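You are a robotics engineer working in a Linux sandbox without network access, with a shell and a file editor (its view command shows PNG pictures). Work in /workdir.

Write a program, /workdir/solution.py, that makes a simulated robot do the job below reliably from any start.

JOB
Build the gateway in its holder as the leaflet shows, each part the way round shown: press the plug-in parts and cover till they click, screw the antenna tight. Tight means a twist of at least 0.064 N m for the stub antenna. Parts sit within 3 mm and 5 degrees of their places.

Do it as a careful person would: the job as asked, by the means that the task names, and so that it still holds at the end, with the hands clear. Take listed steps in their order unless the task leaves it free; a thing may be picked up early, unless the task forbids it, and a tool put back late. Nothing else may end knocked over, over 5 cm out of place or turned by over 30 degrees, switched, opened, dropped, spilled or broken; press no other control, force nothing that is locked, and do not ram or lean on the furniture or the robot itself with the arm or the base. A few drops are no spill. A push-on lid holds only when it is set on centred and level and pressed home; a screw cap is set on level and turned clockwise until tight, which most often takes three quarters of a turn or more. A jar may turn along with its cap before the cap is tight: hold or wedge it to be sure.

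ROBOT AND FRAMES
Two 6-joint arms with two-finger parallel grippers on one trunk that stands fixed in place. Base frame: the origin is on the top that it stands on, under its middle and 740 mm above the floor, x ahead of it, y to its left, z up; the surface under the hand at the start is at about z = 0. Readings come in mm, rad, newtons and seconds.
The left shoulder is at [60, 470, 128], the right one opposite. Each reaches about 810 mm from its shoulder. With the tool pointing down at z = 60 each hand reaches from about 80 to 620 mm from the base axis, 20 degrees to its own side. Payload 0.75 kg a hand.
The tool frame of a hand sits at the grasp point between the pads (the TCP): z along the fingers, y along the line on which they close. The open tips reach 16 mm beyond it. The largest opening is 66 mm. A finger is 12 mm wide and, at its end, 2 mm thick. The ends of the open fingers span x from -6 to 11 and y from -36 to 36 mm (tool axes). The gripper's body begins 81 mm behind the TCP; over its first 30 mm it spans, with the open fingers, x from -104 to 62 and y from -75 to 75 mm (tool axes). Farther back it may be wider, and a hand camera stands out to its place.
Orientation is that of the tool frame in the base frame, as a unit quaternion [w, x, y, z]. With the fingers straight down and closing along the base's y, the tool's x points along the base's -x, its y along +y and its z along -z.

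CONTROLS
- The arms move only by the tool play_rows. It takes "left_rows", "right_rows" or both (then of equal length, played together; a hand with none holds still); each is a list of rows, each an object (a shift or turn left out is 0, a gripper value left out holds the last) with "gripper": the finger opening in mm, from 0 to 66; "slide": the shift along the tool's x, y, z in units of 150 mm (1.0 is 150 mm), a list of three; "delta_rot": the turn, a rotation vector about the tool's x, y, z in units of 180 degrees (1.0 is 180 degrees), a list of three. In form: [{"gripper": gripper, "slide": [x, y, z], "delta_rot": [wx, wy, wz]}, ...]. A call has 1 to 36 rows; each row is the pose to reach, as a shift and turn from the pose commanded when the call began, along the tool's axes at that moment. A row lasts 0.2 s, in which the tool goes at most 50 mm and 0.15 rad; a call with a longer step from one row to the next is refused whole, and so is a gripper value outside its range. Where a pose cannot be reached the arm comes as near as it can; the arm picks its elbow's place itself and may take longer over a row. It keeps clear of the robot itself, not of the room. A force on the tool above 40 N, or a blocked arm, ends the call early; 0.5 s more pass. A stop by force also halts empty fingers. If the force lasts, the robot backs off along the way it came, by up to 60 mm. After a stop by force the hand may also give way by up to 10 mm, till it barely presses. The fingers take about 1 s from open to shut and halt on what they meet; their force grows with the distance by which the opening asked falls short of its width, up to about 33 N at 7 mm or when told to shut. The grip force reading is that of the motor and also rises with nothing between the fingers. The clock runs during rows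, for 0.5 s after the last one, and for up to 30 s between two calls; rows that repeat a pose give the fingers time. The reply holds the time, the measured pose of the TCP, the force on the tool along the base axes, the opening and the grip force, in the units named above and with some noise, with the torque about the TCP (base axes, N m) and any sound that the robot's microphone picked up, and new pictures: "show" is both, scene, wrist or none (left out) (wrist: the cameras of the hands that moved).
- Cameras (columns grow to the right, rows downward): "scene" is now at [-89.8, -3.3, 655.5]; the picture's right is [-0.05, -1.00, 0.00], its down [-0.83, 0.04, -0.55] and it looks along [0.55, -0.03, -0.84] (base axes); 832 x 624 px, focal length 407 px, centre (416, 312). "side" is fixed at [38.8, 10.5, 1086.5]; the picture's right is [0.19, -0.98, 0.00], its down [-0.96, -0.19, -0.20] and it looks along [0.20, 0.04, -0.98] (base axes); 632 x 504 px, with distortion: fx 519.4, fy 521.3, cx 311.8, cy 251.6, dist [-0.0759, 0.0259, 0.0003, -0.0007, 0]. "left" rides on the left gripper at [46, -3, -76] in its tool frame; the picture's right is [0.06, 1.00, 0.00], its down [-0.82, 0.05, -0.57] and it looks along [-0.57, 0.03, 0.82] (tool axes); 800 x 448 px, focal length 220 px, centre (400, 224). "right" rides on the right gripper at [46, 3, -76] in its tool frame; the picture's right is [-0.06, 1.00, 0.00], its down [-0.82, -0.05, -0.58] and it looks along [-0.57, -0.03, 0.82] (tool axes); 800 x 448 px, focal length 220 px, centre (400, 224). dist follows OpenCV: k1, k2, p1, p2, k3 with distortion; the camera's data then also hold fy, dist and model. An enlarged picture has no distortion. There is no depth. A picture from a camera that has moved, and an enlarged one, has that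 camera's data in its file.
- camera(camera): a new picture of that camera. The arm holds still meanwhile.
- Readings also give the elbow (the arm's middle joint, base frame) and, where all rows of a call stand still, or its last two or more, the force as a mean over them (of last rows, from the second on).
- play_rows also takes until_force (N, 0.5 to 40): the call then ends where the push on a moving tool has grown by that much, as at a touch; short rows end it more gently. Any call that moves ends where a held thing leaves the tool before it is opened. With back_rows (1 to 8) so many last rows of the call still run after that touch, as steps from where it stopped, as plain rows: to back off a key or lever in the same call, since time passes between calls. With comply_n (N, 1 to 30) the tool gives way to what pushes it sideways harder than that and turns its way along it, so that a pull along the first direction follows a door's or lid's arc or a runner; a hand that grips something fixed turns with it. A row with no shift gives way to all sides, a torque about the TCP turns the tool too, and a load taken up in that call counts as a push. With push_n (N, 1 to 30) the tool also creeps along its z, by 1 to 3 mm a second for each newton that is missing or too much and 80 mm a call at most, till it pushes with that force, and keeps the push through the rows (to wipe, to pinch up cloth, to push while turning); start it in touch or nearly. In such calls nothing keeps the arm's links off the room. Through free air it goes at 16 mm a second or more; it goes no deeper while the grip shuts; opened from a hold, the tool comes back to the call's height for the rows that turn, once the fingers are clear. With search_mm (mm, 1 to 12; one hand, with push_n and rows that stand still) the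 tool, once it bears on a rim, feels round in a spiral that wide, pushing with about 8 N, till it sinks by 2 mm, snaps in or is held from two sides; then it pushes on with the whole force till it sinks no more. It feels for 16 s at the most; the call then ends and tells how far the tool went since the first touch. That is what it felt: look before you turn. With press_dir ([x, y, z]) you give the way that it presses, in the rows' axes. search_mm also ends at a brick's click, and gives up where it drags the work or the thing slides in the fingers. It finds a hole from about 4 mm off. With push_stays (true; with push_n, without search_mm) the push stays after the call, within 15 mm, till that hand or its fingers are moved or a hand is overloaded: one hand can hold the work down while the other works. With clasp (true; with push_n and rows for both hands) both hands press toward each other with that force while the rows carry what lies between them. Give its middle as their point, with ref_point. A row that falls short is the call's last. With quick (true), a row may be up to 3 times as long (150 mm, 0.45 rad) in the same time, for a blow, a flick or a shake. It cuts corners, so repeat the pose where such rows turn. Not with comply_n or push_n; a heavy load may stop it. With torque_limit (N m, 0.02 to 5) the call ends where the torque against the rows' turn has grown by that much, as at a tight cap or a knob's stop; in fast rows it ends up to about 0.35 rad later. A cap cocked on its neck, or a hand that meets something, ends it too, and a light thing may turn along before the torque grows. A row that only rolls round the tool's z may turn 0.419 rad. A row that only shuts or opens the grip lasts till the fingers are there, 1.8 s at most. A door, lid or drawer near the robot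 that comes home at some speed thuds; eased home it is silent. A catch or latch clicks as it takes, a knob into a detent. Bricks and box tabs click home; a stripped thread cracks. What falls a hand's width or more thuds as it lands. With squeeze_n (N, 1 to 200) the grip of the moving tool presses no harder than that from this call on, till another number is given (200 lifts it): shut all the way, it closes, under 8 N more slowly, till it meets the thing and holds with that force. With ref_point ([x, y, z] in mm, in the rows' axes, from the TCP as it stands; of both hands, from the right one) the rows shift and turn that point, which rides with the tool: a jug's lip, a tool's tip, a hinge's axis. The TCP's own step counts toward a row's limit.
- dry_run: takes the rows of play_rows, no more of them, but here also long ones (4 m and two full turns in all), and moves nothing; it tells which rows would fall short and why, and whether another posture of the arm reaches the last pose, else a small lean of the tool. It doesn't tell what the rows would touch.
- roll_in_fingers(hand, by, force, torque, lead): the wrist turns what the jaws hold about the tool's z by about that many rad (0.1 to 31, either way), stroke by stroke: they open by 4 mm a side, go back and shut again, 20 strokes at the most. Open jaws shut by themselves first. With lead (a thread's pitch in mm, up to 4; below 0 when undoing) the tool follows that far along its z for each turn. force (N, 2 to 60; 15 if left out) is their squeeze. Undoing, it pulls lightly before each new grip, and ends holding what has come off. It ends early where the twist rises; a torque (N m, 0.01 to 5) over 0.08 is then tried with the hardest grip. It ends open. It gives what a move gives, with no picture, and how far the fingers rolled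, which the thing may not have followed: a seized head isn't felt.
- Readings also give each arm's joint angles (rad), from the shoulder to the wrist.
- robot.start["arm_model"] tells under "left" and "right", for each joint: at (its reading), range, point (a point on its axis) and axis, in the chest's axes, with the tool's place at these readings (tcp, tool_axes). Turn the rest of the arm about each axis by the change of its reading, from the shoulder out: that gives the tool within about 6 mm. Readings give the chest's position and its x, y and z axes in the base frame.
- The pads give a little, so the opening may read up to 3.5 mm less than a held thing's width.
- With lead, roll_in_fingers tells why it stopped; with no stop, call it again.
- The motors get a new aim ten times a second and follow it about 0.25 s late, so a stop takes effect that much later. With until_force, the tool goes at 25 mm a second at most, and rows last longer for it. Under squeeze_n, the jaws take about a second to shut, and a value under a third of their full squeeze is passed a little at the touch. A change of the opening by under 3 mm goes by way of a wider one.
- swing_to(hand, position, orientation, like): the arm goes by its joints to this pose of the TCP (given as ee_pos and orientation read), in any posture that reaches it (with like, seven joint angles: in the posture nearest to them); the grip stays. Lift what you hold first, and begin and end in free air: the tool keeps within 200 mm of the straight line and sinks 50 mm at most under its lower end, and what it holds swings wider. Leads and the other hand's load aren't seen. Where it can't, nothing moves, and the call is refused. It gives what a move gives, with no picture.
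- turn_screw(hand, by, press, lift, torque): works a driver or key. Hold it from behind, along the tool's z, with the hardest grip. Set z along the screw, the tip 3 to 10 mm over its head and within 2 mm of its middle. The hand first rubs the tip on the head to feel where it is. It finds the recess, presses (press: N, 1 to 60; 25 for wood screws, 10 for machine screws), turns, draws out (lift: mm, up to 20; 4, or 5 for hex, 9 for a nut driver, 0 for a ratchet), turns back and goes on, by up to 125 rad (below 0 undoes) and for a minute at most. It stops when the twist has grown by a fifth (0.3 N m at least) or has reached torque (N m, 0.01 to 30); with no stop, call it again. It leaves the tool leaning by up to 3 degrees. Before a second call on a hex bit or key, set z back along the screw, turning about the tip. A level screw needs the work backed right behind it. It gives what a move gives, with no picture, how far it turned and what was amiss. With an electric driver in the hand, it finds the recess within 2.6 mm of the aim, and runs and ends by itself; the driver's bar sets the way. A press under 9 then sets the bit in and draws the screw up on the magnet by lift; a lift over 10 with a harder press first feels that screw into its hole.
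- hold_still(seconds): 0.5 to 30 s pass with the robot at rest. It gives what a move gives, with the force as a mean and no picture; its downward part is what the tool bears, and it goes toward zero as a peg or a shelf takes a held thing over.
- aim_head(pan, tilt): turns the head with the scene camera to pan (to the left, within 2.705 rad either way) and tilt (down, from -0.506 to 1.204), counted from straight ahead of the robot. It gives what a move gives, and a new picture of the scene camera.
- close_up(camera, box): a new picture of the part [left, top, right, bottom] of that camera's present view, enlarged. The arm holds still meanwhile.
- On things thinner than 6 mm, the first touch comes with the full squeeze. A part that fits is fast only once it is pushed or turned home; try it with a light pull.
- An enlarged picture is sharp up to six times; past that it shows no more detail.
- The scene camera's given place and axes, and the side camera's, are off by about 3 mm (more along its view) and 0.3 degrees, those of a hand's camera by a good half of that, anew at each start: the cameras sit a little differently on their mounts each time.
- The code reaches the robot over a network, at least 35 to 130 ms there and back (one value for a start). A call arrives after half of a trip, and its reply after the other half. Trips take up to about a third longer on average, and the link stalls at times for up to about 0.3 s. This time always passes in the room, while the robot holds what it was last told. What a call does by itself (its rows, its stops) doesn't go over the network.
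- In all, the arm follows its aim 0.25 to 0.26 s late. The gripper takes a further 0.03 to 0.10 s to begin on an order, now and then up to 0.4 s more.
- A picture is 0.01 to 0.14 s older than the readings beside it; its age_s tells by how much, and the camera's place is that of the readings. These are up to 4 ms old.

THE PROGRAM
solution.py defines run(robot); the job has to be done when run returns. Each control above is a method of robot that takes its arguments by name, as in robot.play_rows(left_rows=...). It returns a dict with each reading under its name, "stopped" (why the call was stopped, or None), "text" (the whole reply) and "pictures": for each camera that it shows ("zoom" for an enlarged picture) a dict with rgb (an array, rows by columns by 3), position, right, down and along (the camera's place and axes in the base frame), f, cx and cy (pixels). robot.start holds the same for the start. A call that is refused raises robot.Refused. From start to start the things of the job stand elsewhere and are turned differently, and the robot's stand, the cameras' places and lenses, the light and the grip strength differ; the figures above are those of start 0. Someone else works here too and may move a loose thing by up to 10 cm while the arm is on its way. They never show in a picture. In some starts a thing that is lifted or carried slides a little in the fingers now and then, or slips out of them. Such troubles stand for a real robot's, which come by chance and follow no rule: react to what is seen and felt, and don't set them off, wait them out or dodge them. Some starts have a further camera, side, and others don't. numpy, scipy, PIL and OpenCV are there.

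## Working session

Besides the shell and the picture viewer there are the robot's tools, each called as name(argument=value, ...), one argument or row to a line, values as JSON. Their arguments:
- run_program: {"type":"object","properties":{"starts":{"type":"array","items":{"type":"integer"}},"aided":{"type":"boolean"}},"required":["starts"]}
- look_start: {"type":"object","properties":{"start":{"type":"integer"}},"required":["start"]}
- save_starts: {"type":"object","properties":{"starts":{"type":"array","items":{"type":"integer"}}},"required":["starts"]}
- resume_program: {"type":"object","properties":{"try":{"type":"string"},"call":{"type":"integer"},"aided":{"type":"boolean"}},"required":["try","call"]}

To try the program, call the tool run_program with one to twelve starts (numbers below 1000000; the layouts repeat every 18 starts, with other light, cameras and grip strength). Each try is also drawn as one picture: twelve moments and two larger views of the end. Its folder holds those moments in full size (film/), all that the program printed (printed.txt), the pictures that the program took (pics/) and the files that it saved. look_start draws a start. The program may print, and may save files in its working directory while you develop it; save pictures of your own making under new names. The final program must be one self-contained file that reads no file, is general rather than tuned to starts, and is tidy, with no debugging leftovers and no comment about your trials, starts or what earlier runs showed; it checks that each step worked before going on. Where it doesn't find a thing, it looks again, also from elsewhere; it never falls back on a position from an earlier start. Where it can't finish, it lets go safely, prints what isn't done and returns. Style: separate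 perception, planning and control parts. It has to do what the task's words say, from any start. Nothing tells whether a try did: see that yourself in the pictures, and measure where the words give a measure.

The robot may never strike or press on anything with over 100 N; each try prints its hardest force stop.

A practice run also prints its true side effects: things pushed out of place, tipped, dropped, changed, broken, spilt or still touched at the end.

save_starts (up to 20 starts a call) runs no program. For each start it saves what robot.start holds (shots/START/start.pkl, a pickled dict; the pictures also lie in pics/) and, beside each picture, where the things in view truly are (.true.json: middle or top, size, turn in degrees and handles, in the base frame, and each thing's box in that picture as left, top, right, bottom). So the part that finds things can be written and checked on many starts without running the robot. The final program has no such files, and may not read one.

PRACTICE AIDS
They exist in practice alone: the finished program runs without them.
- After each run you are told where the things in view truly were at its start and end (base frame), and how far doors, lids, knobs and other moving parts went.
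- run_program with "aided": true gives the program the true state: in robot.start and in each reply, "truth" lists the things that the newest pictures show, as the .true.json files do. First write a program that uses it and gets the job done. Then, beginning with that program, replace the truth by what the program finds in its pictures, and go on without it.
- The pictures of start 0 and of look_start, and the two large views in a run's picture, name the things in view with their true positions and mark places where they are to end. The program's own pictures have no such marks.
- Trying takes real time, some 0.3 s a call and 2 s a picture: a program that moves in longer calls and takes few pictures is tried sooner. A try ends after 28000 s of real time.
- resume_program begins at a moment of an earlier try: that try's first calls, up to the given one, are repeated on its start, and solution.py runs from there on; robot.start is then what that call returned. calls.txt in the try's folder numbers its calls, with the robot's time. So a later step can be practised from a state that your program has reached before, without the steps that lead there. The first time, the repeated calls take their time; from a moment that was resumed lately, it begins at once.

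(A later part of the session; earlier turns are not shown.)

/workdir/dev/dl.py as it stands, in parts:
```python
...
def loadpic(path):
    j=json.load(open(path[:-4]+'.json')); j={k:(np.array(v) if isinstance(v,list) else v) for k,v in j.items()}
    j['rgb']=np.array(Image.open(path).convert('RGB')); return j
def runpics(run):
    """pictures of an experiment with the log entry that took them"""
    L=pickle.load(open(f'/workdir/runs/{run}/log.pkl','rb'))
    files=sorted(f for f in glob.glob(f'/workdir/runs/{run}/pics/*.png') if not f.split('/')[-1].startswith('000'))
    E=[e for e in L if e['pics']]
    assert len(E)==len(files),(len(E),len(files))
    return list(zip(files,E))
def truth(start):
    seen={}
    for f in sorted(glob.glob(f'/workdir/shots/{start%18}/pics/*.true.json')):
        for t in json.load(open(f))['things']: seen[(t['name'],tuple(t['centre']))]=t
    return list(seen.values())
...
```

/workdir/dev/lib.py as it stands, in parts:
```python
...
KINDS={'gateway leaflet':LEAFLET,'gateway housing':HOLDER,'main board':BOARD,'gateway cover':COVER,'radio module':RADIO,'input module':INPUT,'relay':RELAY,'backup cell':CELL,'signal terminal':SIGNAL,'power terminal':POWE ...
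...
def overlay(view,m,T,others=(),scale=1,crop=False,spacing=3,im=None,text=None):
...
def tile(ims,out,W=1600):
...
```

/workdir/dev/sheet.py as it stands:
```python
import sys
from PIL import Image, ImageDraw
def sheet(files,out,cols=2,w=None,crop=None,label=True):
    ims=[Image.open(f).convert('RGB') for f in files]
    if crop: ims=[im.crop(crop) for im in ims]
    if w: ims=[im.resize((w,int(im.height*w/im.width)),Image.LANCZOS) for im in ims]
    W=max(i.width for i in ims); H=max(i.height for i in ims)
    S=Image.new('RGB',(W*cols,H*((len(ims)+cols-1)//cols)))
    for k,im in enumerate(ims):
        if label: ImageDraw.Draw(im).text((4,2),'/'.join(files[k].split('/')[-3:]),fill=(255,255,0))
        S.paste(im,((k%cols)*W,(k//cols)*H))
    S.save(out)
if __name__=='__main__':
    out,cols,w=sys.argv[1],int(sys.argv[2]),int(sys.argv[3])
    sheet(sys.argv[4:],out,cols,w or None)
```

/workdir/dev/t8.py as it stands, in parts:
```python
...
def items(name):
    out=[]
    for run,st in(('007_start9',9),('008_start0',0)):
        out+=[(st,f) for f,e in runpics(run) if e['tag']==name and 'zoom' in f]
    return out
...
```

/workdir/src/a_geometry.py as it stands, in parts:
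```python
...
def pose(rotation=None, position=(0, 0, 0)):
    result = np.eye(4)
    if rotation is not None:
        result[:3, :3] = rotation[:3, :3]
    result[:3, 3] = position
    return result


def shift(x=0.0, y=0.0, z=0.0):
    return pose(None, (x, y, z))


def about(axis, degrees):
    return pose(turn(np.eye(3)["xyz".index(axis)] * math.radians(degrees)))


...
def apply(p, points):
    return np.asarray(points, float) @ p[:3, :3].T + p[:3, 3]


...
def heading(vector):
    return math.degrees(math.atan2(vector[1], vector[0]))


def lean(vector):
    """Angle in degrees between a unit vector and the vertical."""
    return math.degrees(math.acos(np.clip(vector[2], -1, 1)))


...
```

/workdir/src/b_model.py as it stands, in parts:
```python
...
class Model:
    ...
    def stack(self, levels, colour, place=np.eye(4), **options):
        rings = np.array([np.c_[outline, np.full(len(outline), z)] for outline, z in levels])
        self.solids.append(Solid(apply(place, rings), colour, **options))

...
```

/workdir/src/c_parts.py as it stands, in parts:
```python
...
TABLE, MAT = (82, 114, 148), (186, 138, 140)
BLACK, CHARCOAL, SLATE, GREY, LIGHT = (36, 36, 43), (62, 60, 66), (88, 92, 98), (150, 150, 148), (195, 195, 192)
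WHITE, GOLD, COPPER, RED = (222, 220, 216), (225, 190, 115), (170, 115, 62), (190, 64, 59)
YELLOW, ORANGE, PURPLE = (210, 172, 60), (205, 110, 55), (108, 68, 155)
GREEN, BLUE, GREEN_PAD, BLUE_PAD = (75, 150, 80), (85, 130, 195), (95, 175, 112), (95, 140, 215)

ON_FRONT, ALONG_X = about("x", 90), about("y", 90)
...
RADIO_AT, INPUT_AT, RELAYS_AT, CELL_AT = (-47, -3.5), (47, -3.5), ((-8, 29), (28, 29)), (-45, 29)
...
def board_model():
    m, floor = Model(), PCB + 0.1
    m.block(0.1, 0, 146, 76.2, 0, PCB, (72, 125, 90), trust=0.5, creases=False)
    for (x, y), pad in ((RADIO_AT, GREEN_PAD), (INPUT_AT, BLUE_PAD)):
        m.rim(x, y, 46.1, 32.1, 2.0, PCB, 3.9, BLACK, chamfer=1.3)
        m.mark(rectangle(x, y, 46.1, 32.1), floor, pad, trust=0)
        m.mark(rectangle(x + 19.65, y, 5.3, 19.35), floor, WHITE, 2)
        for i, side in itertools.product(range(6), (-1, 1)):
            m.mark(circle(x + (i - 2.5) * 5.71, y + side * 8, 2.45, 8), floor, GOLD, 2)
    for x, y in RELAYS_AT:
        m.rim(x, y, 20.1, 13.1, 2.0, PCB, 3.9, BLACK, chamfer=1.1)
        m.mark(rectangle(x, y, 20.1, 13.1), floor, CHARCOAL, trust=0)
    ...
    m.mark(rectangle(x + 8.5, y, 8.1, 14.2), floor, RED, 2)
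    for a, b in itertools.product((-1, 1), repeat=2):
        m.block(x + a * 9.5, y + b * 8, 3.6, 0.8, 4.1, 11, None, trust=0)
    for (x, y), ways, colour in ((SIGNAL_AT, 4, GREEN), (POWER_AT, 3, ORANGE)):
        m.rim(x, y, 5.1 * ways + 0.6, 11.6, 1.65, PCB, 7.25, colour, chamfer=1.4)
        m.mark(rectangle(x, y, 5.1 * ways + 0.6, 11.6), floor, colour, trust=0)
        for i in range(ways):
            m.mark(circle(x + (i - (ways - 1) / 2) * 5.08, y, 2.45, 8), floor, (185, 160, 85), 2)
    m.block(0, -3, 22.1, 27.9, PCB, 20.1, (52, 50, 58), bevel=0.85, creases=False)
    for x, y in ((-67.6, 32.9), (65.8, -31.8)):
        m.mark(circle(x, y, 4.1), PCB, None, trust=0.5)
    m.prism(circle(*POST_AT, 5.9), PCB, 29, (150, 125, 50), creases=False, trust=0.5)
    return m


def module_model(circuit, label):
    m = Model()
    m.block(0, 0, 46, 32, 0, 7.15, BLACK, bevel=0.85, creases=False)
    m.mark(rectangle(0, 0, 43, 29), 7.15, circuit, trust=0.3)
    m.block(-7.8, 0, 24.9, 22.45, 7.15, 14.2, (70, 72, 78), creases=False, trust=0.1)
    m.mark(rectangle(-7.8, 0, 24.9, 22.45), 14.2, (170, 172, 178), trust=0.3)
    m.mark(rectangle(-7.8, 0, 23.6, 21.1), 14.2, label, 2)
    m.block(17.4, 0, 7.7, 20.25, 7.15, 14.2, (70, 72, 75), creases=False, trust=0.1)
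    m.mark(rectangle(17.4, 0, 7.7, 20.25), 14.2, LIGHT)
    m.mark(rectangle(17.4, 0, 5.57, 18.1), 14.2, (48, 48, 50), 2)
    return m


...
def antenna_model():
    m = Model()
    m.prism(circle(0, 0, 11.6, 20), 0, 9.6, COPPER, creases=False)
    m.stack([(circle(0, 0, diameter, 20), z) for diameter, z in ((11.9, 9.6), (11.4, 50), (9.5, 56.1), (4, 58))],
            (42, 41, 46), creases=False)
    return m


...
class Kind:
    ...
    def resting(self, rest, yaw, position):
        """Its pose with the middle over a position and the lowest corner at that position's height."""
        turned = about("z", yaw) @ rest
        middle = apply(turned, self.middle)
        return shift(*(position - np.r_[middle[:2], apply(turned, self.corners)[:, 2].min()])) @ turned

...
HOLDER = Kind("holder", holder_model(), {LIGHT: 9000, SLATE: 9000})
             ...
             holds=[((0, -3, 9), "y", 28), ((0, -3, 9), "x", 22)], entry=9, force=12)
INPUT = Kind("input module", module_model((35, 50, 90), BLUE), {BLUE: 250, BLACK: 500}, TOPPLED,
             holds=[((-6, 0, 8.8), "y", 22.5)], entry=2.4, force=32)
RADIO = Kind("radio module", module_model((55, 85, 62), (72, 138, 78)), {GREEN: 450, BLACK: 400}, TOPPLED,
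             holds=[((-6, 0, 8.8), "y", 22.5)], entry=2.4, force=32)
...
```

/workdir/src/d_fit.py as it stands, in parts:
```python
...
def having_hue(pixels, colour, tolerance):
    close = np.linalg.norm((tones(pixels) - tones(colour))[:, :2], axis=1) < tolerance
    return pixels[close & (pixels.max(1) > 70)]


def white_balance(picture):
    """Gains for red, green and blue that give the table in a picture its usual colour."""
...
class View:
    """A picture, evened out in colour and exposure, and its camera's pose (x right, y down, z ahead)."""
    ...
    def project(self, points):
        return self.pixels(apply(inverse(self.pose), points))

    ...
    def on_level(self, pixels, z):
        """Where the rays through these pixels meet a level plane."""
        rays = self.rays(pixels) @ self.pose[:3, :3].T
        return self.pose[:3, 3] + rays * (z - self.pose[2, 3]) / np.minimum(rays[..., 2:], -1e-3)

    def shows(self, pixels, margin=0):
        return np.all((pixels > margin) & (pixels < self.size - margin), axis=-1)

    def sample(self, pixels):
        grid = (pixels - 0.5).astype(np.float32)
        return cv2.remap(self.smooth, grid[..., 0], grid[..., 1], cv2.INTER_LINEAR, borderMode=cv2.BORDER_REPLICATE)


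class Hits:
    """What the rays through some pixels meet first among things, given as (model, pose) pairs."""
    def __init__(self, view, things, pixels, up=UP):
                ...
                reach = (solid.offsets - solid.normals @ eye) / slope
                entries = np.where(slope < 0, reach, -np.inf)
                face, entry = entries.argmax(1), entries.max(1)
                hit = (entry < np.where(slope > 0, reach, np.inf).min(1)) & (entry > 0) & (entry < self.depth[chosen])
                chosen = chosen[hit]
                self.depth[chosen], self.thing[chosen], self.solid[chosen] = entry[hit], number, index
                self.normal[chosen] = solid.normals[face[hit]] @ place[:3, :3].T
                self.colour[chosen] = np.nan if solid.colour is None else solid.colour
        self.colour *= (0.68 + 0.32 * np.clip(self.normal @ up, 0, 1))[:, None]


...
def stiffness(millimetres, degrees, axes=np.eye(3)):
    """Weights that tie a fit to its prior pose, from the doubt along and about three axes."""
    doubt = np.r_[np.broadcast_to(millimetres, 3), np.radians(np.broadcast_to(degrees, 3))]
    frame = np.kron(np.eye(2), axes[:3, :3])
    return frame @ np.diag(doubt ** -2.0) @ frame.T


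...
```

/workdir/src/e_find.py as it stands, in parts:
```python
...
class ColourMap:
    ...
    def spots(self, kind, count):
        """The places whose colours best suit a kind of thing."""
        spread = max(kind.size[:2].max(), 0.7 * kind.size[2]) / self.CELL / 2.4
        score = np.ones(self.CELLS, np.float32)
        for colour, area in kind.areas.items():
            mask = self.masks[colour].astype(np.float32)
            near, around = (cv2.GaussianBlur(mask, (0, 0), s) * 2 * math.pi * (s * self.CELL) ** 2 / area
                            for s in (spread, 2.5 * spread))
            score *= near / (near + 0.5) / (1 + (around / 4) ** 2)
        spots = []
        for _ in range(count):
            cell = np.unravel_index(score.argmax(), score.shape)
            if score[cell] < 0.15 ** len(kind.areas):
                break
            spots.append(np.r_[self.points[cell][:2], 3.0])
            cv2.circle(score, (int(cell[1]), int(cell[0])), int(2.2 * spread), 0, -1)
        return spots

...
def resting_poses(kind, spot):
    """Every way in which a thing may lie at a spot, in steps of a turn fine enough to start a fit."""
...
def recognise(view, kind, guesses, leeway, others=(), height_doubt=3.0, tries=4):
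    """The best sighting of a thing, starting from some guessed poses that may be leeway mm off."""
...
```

View /workdir/view/a.png

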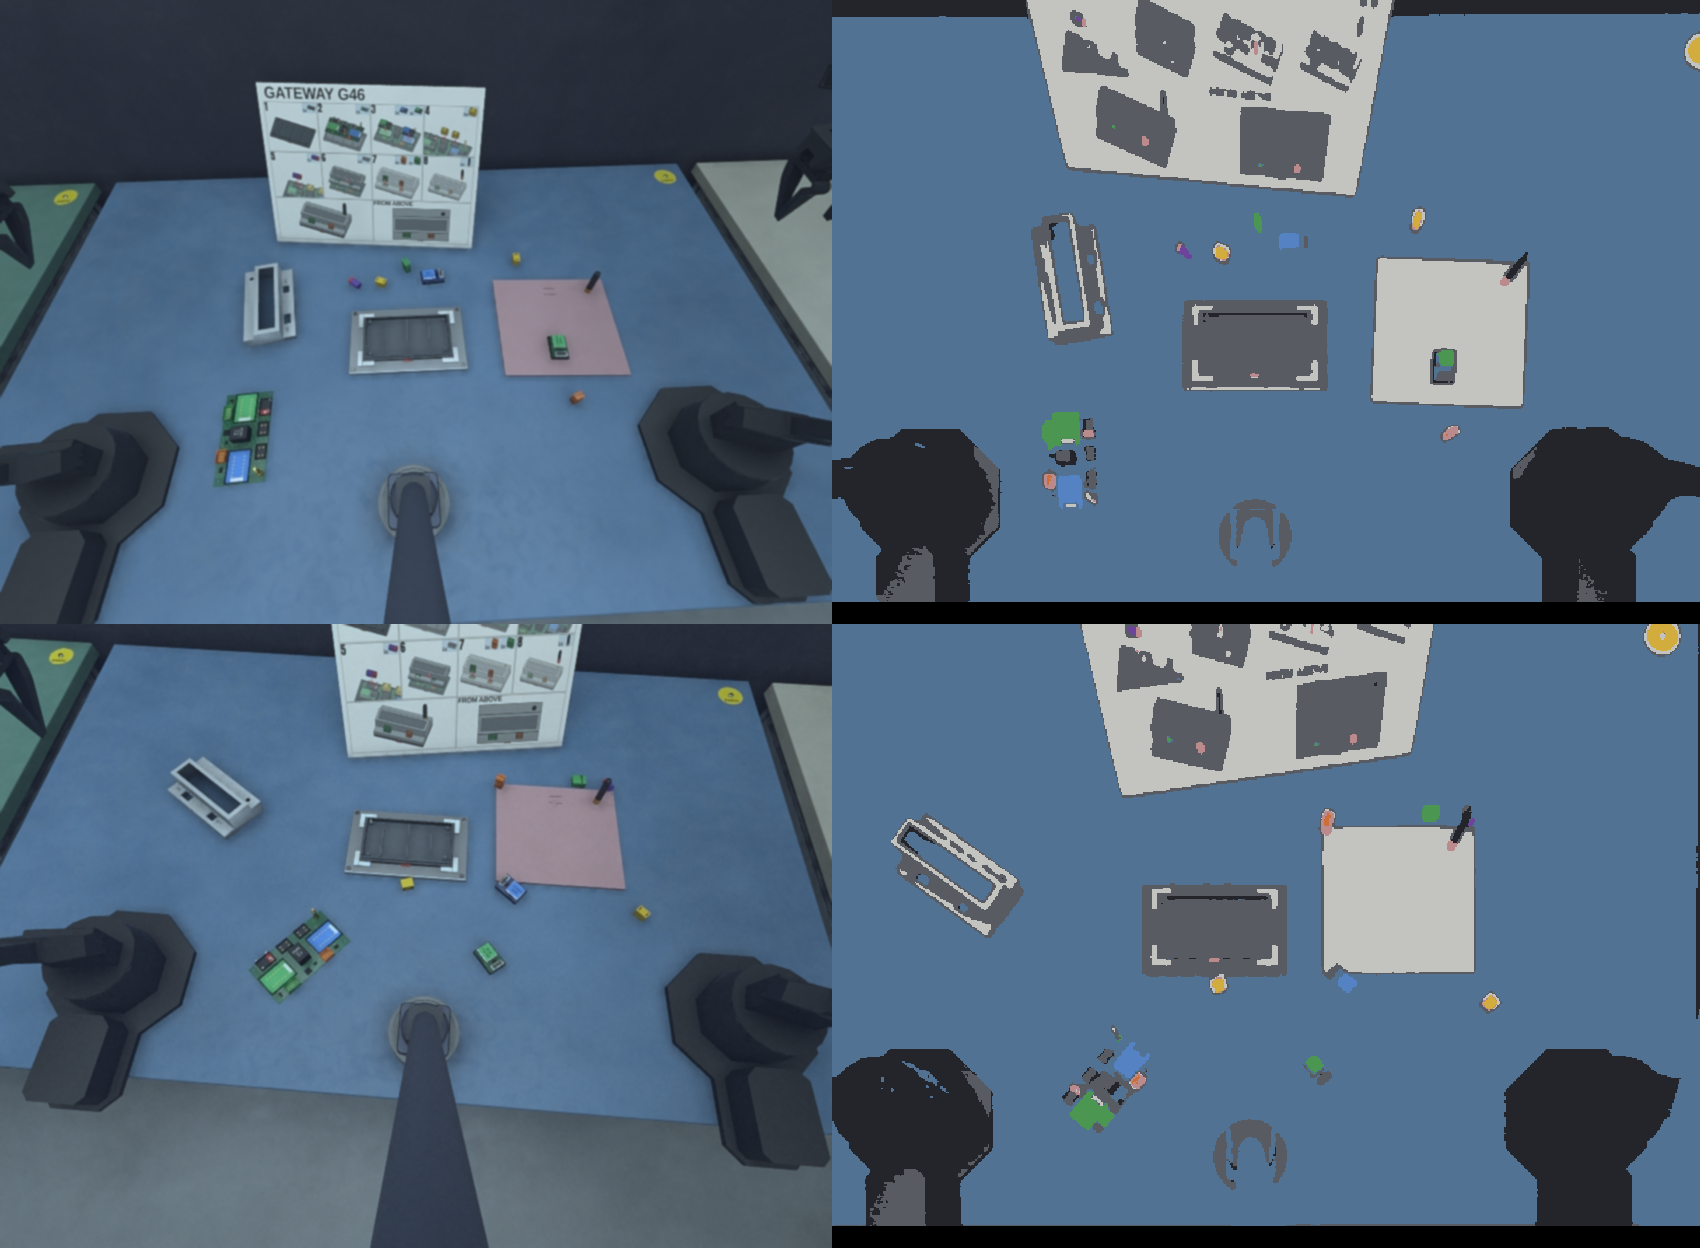

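```bash
cd /workdir/dev && cat > f3.py <<'EOF'
from lib import *
for s in range(9):
    P=runpics(f'011_start{s}'); full=loadpic(P[0][0]); V=View(full); tr=truth(s)
    def col(pts,im=full['rgb']):
        u=np.round(V.project(np.array(pts,float))).astype(int); u=u[V.shows(u,1)]; return np.median(im[u[:,1],u[:,0]],axis=0)
    g=np.stack(np.meshgrid(np.linspace(50,500,20),np.linspace(-400,400,20),[0]),-1).reshape(-1,3)
    table=col(g); m=[t for t in tr if t['name']=='kitting mat'][0]
    g=np.stack(np.meshgrid(np.linspace(-80,80,10),np.linspace(-80,80,10),[0]),-1).reshape(-1,3)+m['centre']
    mat=col(g); h=[t for t in tr if t['name']=='gateway housing'][0]
    H=shift(*h['centre'][:2],0)@about('z',h['yaw'])
    plate=col(apply(H,[(x,y,8) for x in np.linspace(-60,60,10) for y in(-57,57)])); hous=col(apply(H,[(x,y,11) for x in np.linspace(-50,50,10) for y in(-20,0,20)]))
    bal=white_balance(full)
    print(s,'table',table,'mat',mat,'plate',plate,'hous',hous,'bal',bal,'| grey-balanced table',table/plate*150,'mat',mat/plate*150)
EOF
python3 f3.py
```

```text
0 table [103. 125. 146.] mat [178. 143. 144.] plate [155.  157.5 155.5] hous [ 96.   99.5 103.5] bal [0.82 0.93 1.01] | grey-balanced table [ 99.68 119.05 140.84] mat [172.26 136.19 138.91]
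1 table [115. 134. 152.] mat [210. 161. 156.] plate [158.5 151.5 145. ] hous [106.5 105.  106. ] bal [0.76 0.9  1.02] | grey-balanced table [108.83 132.67 157.24] mat [198.74 159.41 161.38]
2 table [104. 123. 141.] mat [188.  145.5 142. ] plate [150.  148.5 142.5] hous [98. 97. 99.] bal [0.81 0.95 1.06] | grey-balanced table [104.   124.24 148.42] mat [188.   146.97 149.47]
3 table [120. 136. 153.] mat [219.  162.5 156. ] plate [157.5 148.  143.5] hous [110.  105.5 105. ] bal [0.72 0.88 1.  ] | grey-balanced table [114.29 137.84 159.93] mat [208.57 164.7  163.07]
4 table [107. 120. 131.] mat [201.5 147.  136. ] plate [181.  165.5 151. ] hous [106.  99.  96.] bal [0.77 0.95 1.12] | grey-balanced table [ 88.67 108.76 130.13] mat [166.99 133.23 135.1 ]
5 table [ 90. 108. 122.] mat [163. 128. 125.] plate [130.  127.5 124. ] hous [84.5 86.5 88. ] bal [0.95 1.09 1.21] | grey-balanced table [103.85 127.06 147.58] mat [188.08 150.59 151.21]
6 table [100. 124. 145.] mat [174. 140. 141.] plate [ 91.   96.5 101. ] hous [ 92.  96. 101.] bal [0.87 0.97 1.06] | grey-balanced table [164.84 192.75 215.35] mat [286.81 217.62 209.41]
7 table [118. 134. 146.] mat [211.5 156.5 147. ] plate [153.  146.5 134.5] hous [109.  105.  101.5] bal [0.73 0.88 1.03] | grey-balanced table [115.69 137.2  162.83] mat [207.35 160.24 163.94]
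8 table [108. 123. 131.] mat [193.  144.5 131. ] plate [150.5 143.  127. ] hous [98.  96.5 90.5] bal [0.8  0.97 1.17] | grey-balanced table [107.64 129.02 154.72] mat [192.36 151.57 154.72]
```

```bash
cd /workdir/dev && cat > f4.py <<'EOF'
from lib import *
for s in range(0,18,2):
  o=[]
  for c in('left','right','scene'):
    p=loadpic(f'/workdir/shots/{s}/pics/000_{c}.png'); px=p['rgb'][::3,::3].reshape(-1,3).astype('f4')
    t=np.median(having_hue(px,(95,120,148),0.25),0); m=having_hue(px,MAT,0.2); m=m[(m[:,0]>m[:,1]*1.12)]
    m=np.median(m,0) if len(m)>100 else np.zeros(3)
    o.append(f'{c} {t} {m} {m/t*(105,126,148)}')
  print(s,*o)
EOF
python3 f4.py; python3 sheet.py /workdir/view/a.png 4 416 /workdir/runs/011_start7/pics/0{05,06,07,08,09,10,11,12,13,14,15}_zoom.png /workdir/shots/7/pics/000_right.png
```

```text
0 left [121. 147. 177.] [0. 0. 0.] [0. 0. 0.] right [ 92. 115. 143.] [169. 138. 144.] [192.88 151.2  149.03] scene [101. 124. 148.] [171. 137. 138.] [177.77 139.21 138.  ]
2 left [ 91. 104. 117.] [174. 128. 122.] [200.77 155.08 154.32] right [ 94. 110. 128.] [174. 134. 132.] [194.36 153.49 152.62] scene [105. 125. 144.] [188. 145. 143.] [188.   146.16 146.97]
4 left [104. 116. 128.] [194. 143. 133.] [195.87 155.33 153.78] right [118. 133. 148.] [225. 171. 159.] [200.21 162.   159.  ] scene [107. 119. 132.] [190. 147. 135.] [186.45 155.65 151.36]
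6 left [119. 141. 166.] [209. 162. 161.] [184.41 144.77 143.54] right [111. 135. 160.] [204. 161. 162.] [192.97 150.27 149.85] scene [ 91. 114. 136.] [164. 131. 133.] [189.23 144.79 144.74]
8 left [100. 116. 136.] [171. 128. 127.] [179.55 139.03 138.21] right [104. 116. 128.] [193. 140. 131.] [194.86 152.07 151.47] scene [102. 118. 129.] [180. 135. 124.] [185.29 144.15 142.26]
10 left [ 98. 118. 135.] [175. 136. 131.] [187.5  145.22 143.61] right [118. 143. 170.] [212. 167. 167.] [188.64 147.15 145.39] scene [132. 153. 172.] [230. 174. 166.] [182.95 143.29 142.84]
12 left [102. 127. 151.] [181. 147. 148.] [186.32 145.84 145.06] right [118. 137. 154.] [217. 165. 157.] [193.09 151.75 150.88] scene [104. 120. 136.] [173. 131. 125.] [174.66 137.55 136.03]
14 left [123. 142. 162.] [209. 158. 153.] [178.41 140.2  139.78] right [122. 138. 157.] [221. 163. 157.] [190.2  148.83 148.  ] scene [ 94. 121. 149.] [167. 141. 147.] [186.54 146.83 146.01]
16 left [ 91. 112. 132.] [181. 145. 144.] [208.85 163.12 161.45] right [109. 128. 149.] [210. 163. 160.] [202.29 160.45 158.93] scene [102. 117. 134.] [178. 132. 128.] [183.24 142.15 141.37]
```

View /workdir/view/a.png

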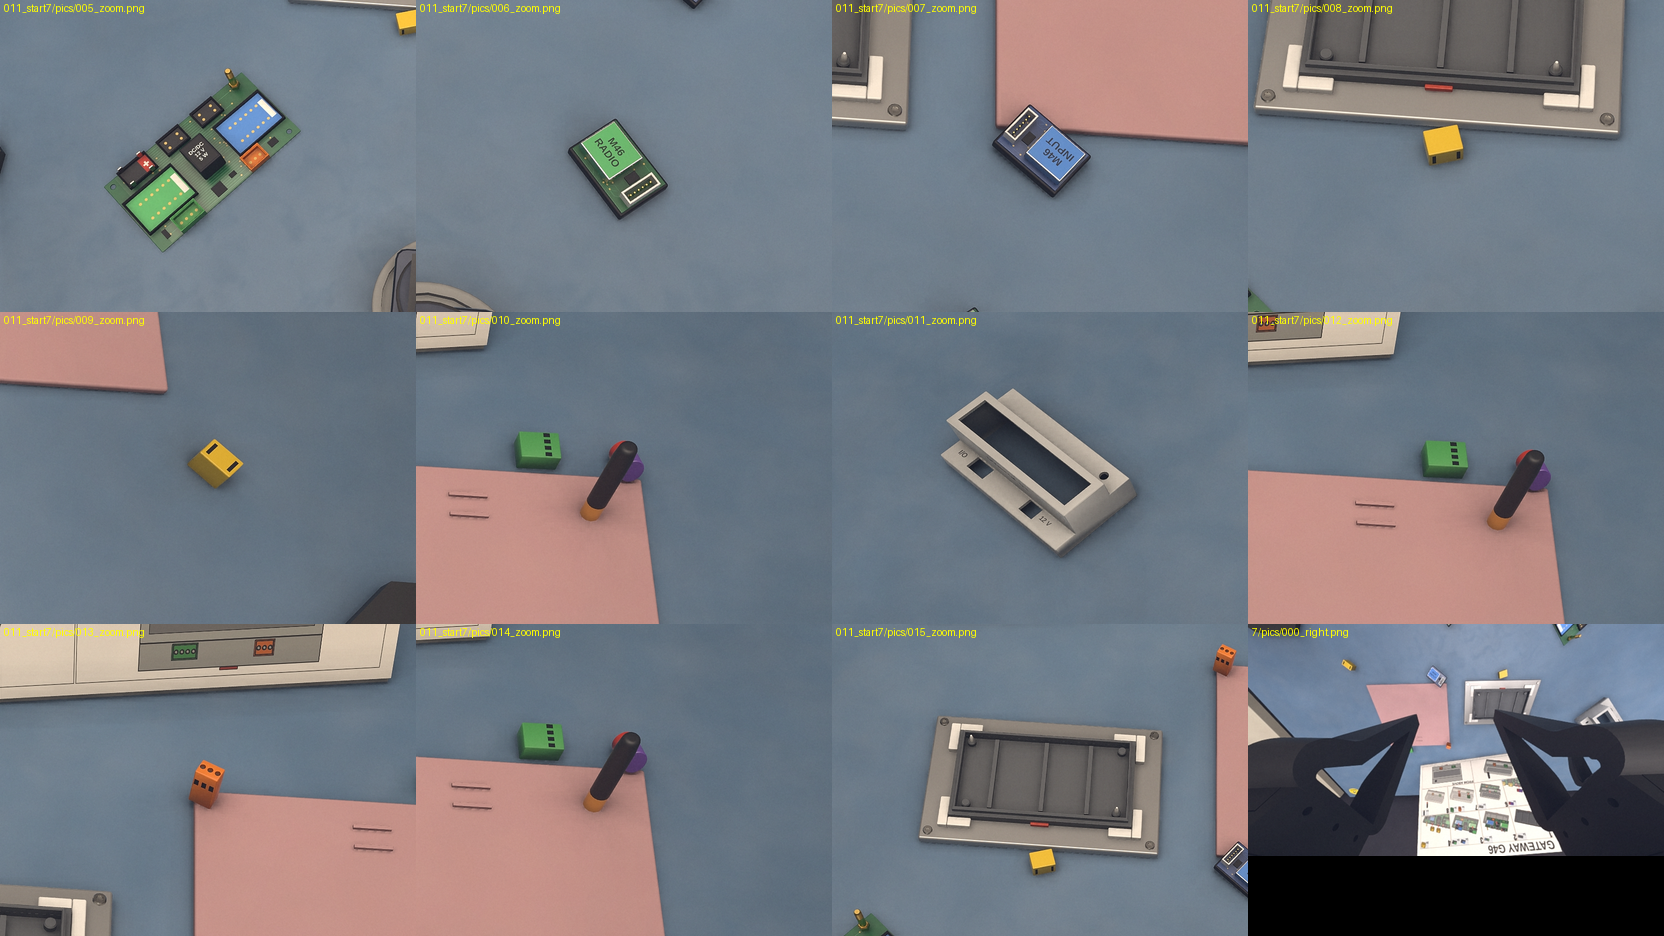

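```bash
cd /workdir && sed -i 's/^TABLE, MAT = .*/TABLE, MAT = (105, 126, 148), (190, 148, 148)/' src/c_parts.py && cd dev && python3 f1.py && cat > f5.py <<'EOF'
from lib import *
import collections
acc=collections.defaultdict(list)
for s in range(9):
    P=runpics(f'011_start{s}'); full=loadpic(P[0][0]); bal=white_balance(full); tr=truth(s)
    for f,e in P[1:]:
        name,at=e['tag'].split('@'); at=np.array(eval(at)); t=min([t for t in tr if t['name']==name],key=lambda t:np.linalg.norm(at-t['centre'][:2]))
        if t['tilt']>3: continue
        k=KINDS[name]; V=View(loadpic(f),bal); c=np.array(t['centre'],float); c[2]=t['foot_top_z'][0] if k is not HOLDER else 0
        T=k.resting(np.eye(4),t['yaw'],c)
        F=Fit(k.model,[(V,())],T,stiffness((8,8,3),(1,1,3)),(25,14,7,4,3))
        if F.score<0.5: continue
        g=np.stack(np.meshgrid(np.arange(0,832,3.),np.arange(0,624,3.)),-1); H=Hits(V,[(k.model,F.pose)],g.reshape(-1,2)); px=V.sample(g).reshape(-1,3)
        for col in {x.colour for x in k.model.solids}-{None}:
            ids=[i for i,x in enumerate(k.model.solids) if x.colour==col]
            for top in(1,0):
                m=np.isin(H.solid,ids)&((H.normal[:,2]>0.9) if top else (np.abs(H.normal[:,2])<0.2))
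                if m.sum()>5: acc[name,col,top].append(np.median(px[m],0))
for k,v in sorted(acc.items()): print(k,len(v),np.median(v,0).round(),np.std(v,0).round())
EOF
python3 f5.py
```

```text
0 1.5s leaf #0 144 | hold #0 35 | boar #0 8 | cove #0 47 | inpu #-1 -1 | radi #-1 -1 | rela #1 4 | rela #0 7 | cell #0 10 | sign #0 5 | powe #0 6 | ante #0 30
1 1.5s leaf #0 177 | hold #0 28 | boar #0 6 | cove #0 22 | inpu #0 20 | radi #0 24 | rela #1 4 | rela #0 4 | cell #0 8 | sign #0 6 | powe #0 4 | ante #0 26
2 1.5s leaf #0 81 | hold #0 19 | boar #0 7 | cove #0 21 | inpu #0 16 | radi #-1 -1 | rela #0 2 | rela #1 4 | cell #0 2 | sign #2 9 | powe #1 6 | ante #1 32
3 1.5s leaf #0 167 | hold #0 37 | boar #0 16 | cove #0 37 | inpu #-1 -1 | radi #-1 -1 | rela #1 6 | rela #0 6 | cell #0 3 | sign #2 5 | powe #1 4 | ante #0 37
4 1.5s leaf #0 161 | hold #0 31 | boar #0 15 | cove #0 57 | inpu #0 13 | radi #0 21 | rela #1 3 | rela #0 3 | cell #0 3 | sign #0 2 | powe #0 2 | ante #0 19
5 1.5s leaf #0 197 | hold #0 21 | boar #0 15 | cove #0 4 | inpu #-1 -1 | radi #0 16 | rela #0 1 | rela #1 1 | cell #0 6 | sign #-1 -1 | powe #0 8 | ante #0 23
6 1.5s leaf #0 43 | hold #0 22 | boar #0 11 | cove #0 56 | inpu #0 4 | radi #-1 -1 | rela #0 4 | rela #2 9 | cell #2 8 | sign #0 9 | powe #5 6 | ante #0 39
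7 1.4s leaf #0 166 | hold #0 18 | boar #0 12 | cove #0 62 | inpu #-1 -1 | radi #0 405 | rela #1 3 | rela #0 5 | cell #0 3 | sign #0 6 | powe #2 3 | ante #5 18
8 1.4s leaf #0 206 | hold #0 31 | boar #0 2 | cove #0 57 | inpu #-1 -1 | radi #-1 -1 | rela #0 4 | rela #1 2 | cell #0 7 | sign #0 9 | powe #1 5 | ante #0 31
('backup cell', (108, 68, 155), 0) 7 [66. 57. 99.] [12.  9. 14.]
('backup cell', (108, 68, 155), 1) 8 [119.  87. 163.] [5. 2. 6.]
('backup cell', (190, 64, 59), 0) 3 [100.  48.  52.] [24.  7.  7.]
('backup cell', (190, 64, 59), 1) 8 [205.  74.  71.] [12.  2.  7.]
('gateway cover', (45, 45, 52), 1) 8 [53. 55. 60.] [11. 11.  9.]
('gateway cover', (55, 60, 72), 1) 9 [50. 59. 72.] [4. 4. 5.]
('gateway cover', (55, 65, 75), 1) 7 [63. 71. 83.] [4. 5. 4.]
('gateway cover', (195, 195, 192), 0) 9 [119. 121. 123.] [5. 5. 4.]
('gateway cover', (195, 195, 192), 1) 9 [189. 188. 183.] [5. 5. 4.]
('gateway housing', (88, 92, 98), 0) 9 [53. 54. 59.] [2. 2. 2.]
('gateway housing', (88, 92, 98), 1) 9 [94. 96. 98.] [1. 1. 1.]
('gateway housing', (105, 105, 102), 0) 4 [112. 110. 107.] [6. 6. 6.]
('gateway housing', (105, 105, 102), 1) 9 [112. 109. 106.] [9. 9. 8.]
('gateway housing', (150, 150, 148), 0) 9 [ 92.  95. 102.] [4. 3. 3.]
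('gateway housing', (150, 150, 148), 1) 9 [142. 141. 137.] [6. 5. 5.]
('gateway housing', (190, 64, 59), 0) 9 [116.  64.  62.] [6. 7. 6.]
('gateway housing', (190, 64, 59), 1) 9 [170.  79.  71.] [5. 2. 2.]
('gateway housing', (222, 220, 216), 0) 9 [152. 150. 146.] [5. 5. 5.]
('gateway housing', (222, 220, 216), 1) 9 [229. 225. 216.] [1. 1. 1.]
('input module', (35, 50, 90), 1) 4 [ 44.  63. 101.] [8. 5. 1.]
('input module', (36, 36, 43), 0) 4 [34. 36. 46.] [4. 3. 3.]
('input module', (36, 36, 43), 1) 4 [47. 53. 73.] [1. 2. 4.]
('input module', (48, 48, 50), 1) 4 [75. 74. 79.] [16. 14.  8.]
('input module', (70, 72, 75), 0) 4 [113. 118. 125.] [ 8.  9. 10.]
('input module', (70, 72, 78), 0) 4 [ 61.  76. 102.] [27. 14.  8.]
('input module', (85, 130, 195), 1) 4 [ 95. 141. 210.] [1. 2. 3.]
('input module', (170, 172, 178), 1) 4 [110. 124. 161.] [13. 10. 11.]
('input module', (195, 195, 192), 1) 4 [202. 196. 194.] [5. 4. 4.]
('main board', (36, 36, 43), 0) 9 [33. 41. 45.] [10. 10.  9.]
('main board', (36, 36, 43), 1) 9 [41. 48. 52.] [3. 3. 3.]
('main board', (52, 50, 58), 0) 9 [29. 35. 42.] [2. 3. 2.]
('main board', (52, 50, 58), 1) 9 [63. 63. 66.] [4. 4. 4.]
('main board', (62, 60, 66), 1) 9 [71. 70. 73.] [4. 4. 4.]
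('main board', (72, 125, 90), 0) 9 [ 69. 102.  84.] [11.  9.  9.]
('main board', (72, 125, 90), 1) 9 [66. 99. 78.] [23. 14. 17.]
('main board', (75, 150, 80), 0) 9 [42. 76. 50.] [4. 5. 6.]
('main board', (75, 150, 80), 1) 9 [ 82. 137.  86.] [3. 3. 2.]
('main board', (95, 140, 215), 1) 9 [ 96. 145. 209.] [3. 3. 4.]
('main board', (95, 175, 112), 1) 9 [104. 183. 116.] [3. 4. 2.]
('main board', (150, 125, 50), 0) 9 [90. 85. 55.] [8. 4. 2.]
('main board', (150, 125, 50), 1) 9 [149. 132.  95.] [27. 31. 28.]
('main board', (185, 160, 85), 1) 9 [178. 159.  95.] [6. 4. 3.]
('main board', (190, 64, 59), 1) 9 [177.  77.  71.] [4. 3. 3.]
('main board', (205, 110, 55), 0) 9 [113.  59.  39.] [9. 6. 4.]
('main board', (205, 110, 55), 1) 9 [183. 108.  60.] [3. 2. 4.]
('main board', (222, 220, 216), 1) 9 [231. 230. 218.] [5. 5. 4.]
('main board', (225, 190, 115), 1) 9 [187. 188. 121.] [4. 3. 2.]
('power terminal', (36, 36, 43), 0) 7 [64. 44. 46.] [16.  9.  5.]
('power terminal', (48, 48, 44), 1) 8 [125.  81.  57.] [20. 27. 27.]
('power terminal', (205, 110, 55), 0) 8 [124.  75.  52.] [14.  3.  2.]
('power terminal', (205, 110, 55), 1) 8 [230. 129.  65.] [3. 1. 2.]
('radio module', (36, 36, 43), 0) 8 [35. 38. 47.] [6. 3. 3.]
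('radio module', (36, 36, 43), 1) 8 [47. 60. 58.] [4. 3. 2.]
('radio module', (48, 48, 50), 1) 8 [76. 80. 74.] [15. 12. 13.]
('radio module', (55, 85, 62), 1) 8 [44. 80. 61.] [9. 5. 5.]
('radio module', (70, 72, 75), 0) 8 [112. 118. 115.] [19. 14. 14.]
('radio module', (70, 72, 78), 0) 8 [73. 89. 92.] [13.  6. 16.]
('radio module', (72, 138, 78), 1) 8 [104. 182. 117.] [2. 4. 2.]
('radio module', (170, 172, 178), 1) 8 [103. 143. 114.] [20. 14. 15.]
('radio module', (195, 195, 192), 1) 8 [199. 201. 196.] [6. 4. 4.]
('relay', (48, 44, 42), 1) 16 [78. 67. 46.] [14. 11.  5.]
('relay', (210, 172, 60), 0) 16 [121. 105.  55.] [12.  6.  4.]
('relay', (210, 172, 60), 1) 16 [231. 191.  63.] [5. 3. 9.]
('signal terminal', (36, 36, 43), 0) 7 [35. 58. 50.] [ 6. 11.  7.]
('signal terminal', (48, 48, 44), 1) 8 [64. 99. 67.] [56. 48. 55.]
('signal terminal', (75, 150, 80), 0) 8 [51. 89. 67.] [ 3. 10.  3.]
('signal terminal', (75, 150, 80), 1) 8 [ 93. 164.  99.] [4. 2. 2.]
('stub antenna', (42, 41, 46), 0) 9 [53. 48. 55.] [1. 1. 2.]
('stub antenna', (42, 41, 46), 1) 9 [55. 56. 63.] [2. 2. 2.]
('stub antenna', (170, 115, 62), 0) 9 [156. 105.  64.] [6. 2. 1.]
```

```bash
cd /workdir && python3 - <<'EOF'
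import re
p='src/c_parts.py'; s=open(p).read()
s=s.replace('''BLACK, CHARCOAL, SLATE, GREY, LIGHT = (36, 36, 43), (62, 60, 66), (88, 92, 98), (150, 150, 148), (195, 195, 192)
WHITE, GOLD, COPPER, RED = (222, 220, 216), (225, 190, 115), (170, 115, 62), (190, 64, 59)
YELLOW, ORANGE, PURPLE = (210, 172, 60), (205, 110, 55), (108, 68, 155)
GREEN, BLUE, GREEN_PAD, BLUE_PAD = (75, 150, 80), (85, 130, 195), (95, 175, 112), (95, 140, 215)
''','''BLACK, CHARCOAL, SLATE, GREY, LIGHT = (42, 44, 50), (68, 68, 72), (94, 96, 98), (143, 142, 138), (192, 191, 187)
WHITE, GOLD, COPPER, RED = (229, 226, 217), (225, 195, 115), (215, 145, 85), (190, 76, 71)
YELLOW, ORANGE, PURPLE = (231, 191, 63), (220, 125, 64), (119, 87, 163)
GREEN, BLUE, PALE_GREEN = (90, 158, 95), (95, 143, 210), (104, 183, 116)
''')
s=s.replace('((RADIO_AT, GREEN_PAD), (INPUT_AT, BLUE_PAD))','((RADIO_AT, PALE_GREEN), (INPUT_AT, BLUE))')
s=s.replace('module_model((35, 50, 90), BLUE), {BLUE: 250, BLACK: 500}','module_model((44, 63, 101), BLUE), {BLUE: 400}')
s=s.replace('module_model((55, 85, 62), (72, 138, 78)), {GREEN: 450, BLACK: 400}','module_model((44, 80, 61), PALE_GREEN), {GREEN: 600}')
s=s.replace('(52, 50, 58), bevel','(62, 62, 66), bevel').replace('(42, 41, 46), creases','(62, 60, 68), creases')
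s=s.replace('(70, 72, 78), creases=False, trust=0.1','(115, 125, 140), creases=False, trust=0.1').replace('(70, 72, 75), creases=False, trust=0.1','LIGHT, creases=False, trust=0.1')
open(p,'w').write(s)
p='src/d_fit.py'; s=open(p).read()
s=s.replace('(0.68 + 0.32 * np.clip','(0.62 + 0.38 * np.clip')
open(p,'w').write(s)
p='src/e_find.py'; s=open(p).read()
s=s.replace('''            spots.append(np.r_[self.points[cell][:2], 3.0])
''','''            middle = self.view.on_level(self.view.project(self.points[cell]), 3 + kind.middle[2])
            spots.append(np.r_[middle[:2], 3.0])
''')
open(p,'w').write(s)
EOF
cd dev; python3 f1.py; cat > f6.py <<'EOF'
from lib import *
import sys
ims=[]
for s in [int(a) for a in sys.argv[1:]] or range(9):
    run=glob.glob(f'/workdir/runs/01[12]_start{s}')[0].split('/')[-1]
    P=runpics(run); full=loadpic(P[0][0]); bal=white_balance(full); tr=truth(s); o=[]
    for f,e in P[1:]:
        name,at=e['tag'].split('@'); at=np.array(eval(at)); t=min([t for t in tr if t['name']==name],key=lambda t:np.linalg.norm(at-t['centre'][:2]))
        k=KINDS[name]; V=View(loadpic(f),bal); c=np.array(t['centre'],float)
        lee=25 if k.small else 70
        g=np.r_[c[:2]+np.random.uniform(-.6,.6,2)*lee,3]; t0=time.time()
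        S=recognise(V,k,resting_poses(k,g),lee)
        m=apply(S.pose,k.middle); dy=(heading(S.pose[:3,0])-t['yaw']+(k.period or 1)/2)%(k.period or 1)-(k.period or 1)/2
        txt='%s e%.2f f%.2f'%(name[:10],S.edges,S.fill)
        o.append('  %s d%s yaw %.0f tilt %.0f/%d %.1fs'%(txt,(m-c).round(),dy,lean(S.pose[:3,2]),t['tilt'],time.time()-t0))
        if k.small: ims.append(overlay(V,k.model,S.pose,crop=True,text='%d %.2f %.2f'%(s,S.edges,S.fill)))
    print(s); print('\n'.join(o))
tile(ims,'/workdir/view/a.png')
EOF
python3 f6.py 0 7 4
```

```text
0 1.5s leaf #0 175 | hold #0 34 | boar #0 7 | cove #0 19 | inpu #0 4 | radi #0 10 | rela #1 4 | rela #0 7 | cell #0 9 | sign #0 6 | powe #0 4 | ante #0 11
1 1.5s leaf #0 125 | hold #0 29 | boar #0 11 | cove #0 11 | inpu #0 10 | radi #0 6 | rela #1 6 | rela #0 4 | cell #0 9 | sign #0 7 | powe #0 4 | ante #1 9
2 1.4s leaf #0 169 | hold #0 20 | boar #0 11 | cove #0 7 | inpu #0 5 | radi #0 15 | rela #0 2 | rela #1 4 | cell #0 2 | sign #0 8 | powe #0 4 | ante #1 17
3 1.4s leaf #0 118 | hold #0 36 | boar #0 9 | cove #0 16 | inpu #0 15 | radi #1 13 | rela #1 5 | rela #0 5 | cell #0 6 | sign #0 8 | powe #1 4 | ante #1 18
4 1.4s leaf #2 104 | hold #0 28 | boar #0 11 | cove #0 37 | inpu #0 10 | radi #0 3 | rela #0 369 | rela #0 2 | cell #0 5 | sign #0 5 | powe #0 6 | ante #1 6
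5 1.3s leaf #2 175 | hold #0 19 | boar #0 17 | cove #0 11 | inpu #0 5 | radi #0 9 | rela #0 2 | rela #1 2 | cell #0 6 | sign #0 1 | powe #0 3 | ante #0 8
6 1.3s leaf #0 62 | hold #0 20 | boar #0 9 | cove #0 31 | inpu #5 18 | radi #0 14 | rela #0 4 | rela #1 8 | cell #2 8 | sign #0 6 | powe #0 6 | ante #1 15
7 1.3s leaf #0 92 | hold #0 17 | boar #0 6 | cove #0 39 | inpu #0 7 | radi #1 14 | rela #1 3 | rela #0 5 | cell #0 2 | sign #0 8 | powe #1 5 | ante #1 328
8 1.3s leaf #0 157 | hold #0 30 | boar #0 6 | cove #0 29 | inpu #0 19 | radi #0 3 | rela #0 3 | rela #1 2 | cell #0 7 | sign #0 5 | powe #0 5 | ante #0 14
0
  main board e0.84 f0.49 d[-0. -5. -4.] yaw 0 tilt 0/0 0.9s
  radio modu e0.86 f0.58 d[ 2. -6. -6.] yaw -0 tilt 0/0 0.6s
  input modu e0.83 f0.44 d[ 1. -5. -5.] yaw -0 tilt 0/0 0.6s
  relay e0.88 f0.49 d[-3. -4.  1.] yaw -1 tilt 179/0 0.2s
  relay e0.92 f0.50 d[-1. -5. -2.] yaw -0 tilt 1/0 0.1s
  backup cel e0.89 f0.72 d[-4. -6.  1.] yaw -1 tilt 12/0 0.1s
  gateway co e0.81 f0.47 d[ 2. -4. -8.] yaw 0 tilt 0/0 0.3s
  signal ter e0.75 f0.66 d[-4. -5.  1.] yaw -0 tilt 179/0 0.2s
  power term e0.85 f0.39 d[-1. -3.  0.] yaw 0 tilt 0/0 0.2s
  stub anten e0.81 f0.63 d[ 1. -6. -3.] yaw -0 tilt 1/0 0.2s
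  gateway ho e0.81 f0.58 d[-1. -5. -4.] yaw -0 tilt 1/0 0.6s
7
  main board e0.80 f0.39 d[3. 2. 2.] yaw 1 tilt 0/0 0.9s
  radio modu e0.90 f0.50 d[ 6.  2. -4.] yaw 0 tilt 0/0 0.6s
  input modu e0.85 f0.20 d[ 7.  1. -5.] yaw -0 tilt 8/8 0.6s
  relay e0.90 f0.65 d[ 5.  3. -0.] yaw 1 tilt 91/90 0.1s
  relay e0.92 f0.55 d[ 5.  2. -2.] yaw 0 tilt 1/0 0.2s
  backup cel e0.47 f0.26 d[ 5.  2. -1.] yaw -1 tilt 19/18 0.1s
  gateway co e0.86 f0.47 d[5. 6. 1.] yaw 0 tilt 1/0 0.2s
  signal ter e0.91 f0.73 d[2. 5. 3.] yaw 1 tilt 91/90 0.2s
  power term e0.91 f0.54 d[ 7.  2. -2.] yaw -0 tilt 1/0 0.2s
  stub anten e0.81 f0.63 d[ 7.  2. -3.] yaw 0 tilt 2/0 0.1s
  gateway ho e0.85 f0.55 d[2. 3. 2.] yaw 0 tilt 0/0 0.6s
4
  main board e0.86 f0.31 d[0. 2. 2.] yaw -0 tilt 0/0 0.9s
  radio modu e0.82 f0.52 d[-1.  2.  0.] yaw -0 tilt 1/0 0.6s
  input modu e0.88 f0.49 d[ 0.  0. -3.] yaw -0 tilt 13/13 0.6s
  relay e0.95 f0.39 d[ 2.  2. -4.] yaw 0 tilt 0/0 0.1s
  relay e0.93 f0.51 d[1. 2. 1.] yaw -0 tilt 0/0 0.1s
  backup cel e0.97 f0.71 d[-1.  3.  3.] yaw -0 tilt 1/0 0.1s
  gateway co e0.79 f0.45 d[ 4.  4. -1.] yaw 0 tilt 0/0 0.3s
  signal ter e0.60 f0.39 d[0. 3. 2.] yaw 0 tilt 180/0 0.2s
  power term e0.86 f0.57 d[-1.  3.  2.] yaw 53 tilt 90/90 0.2s
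  stub anten e0.70 f0.65 d[ 2.  1. -3.] yaw 0 tilt 0/0 0.1s
  gateway ho e0.84 f0.58 d[-0.  2.  1.] yaw -0 tilt 1/0 0.6s
```

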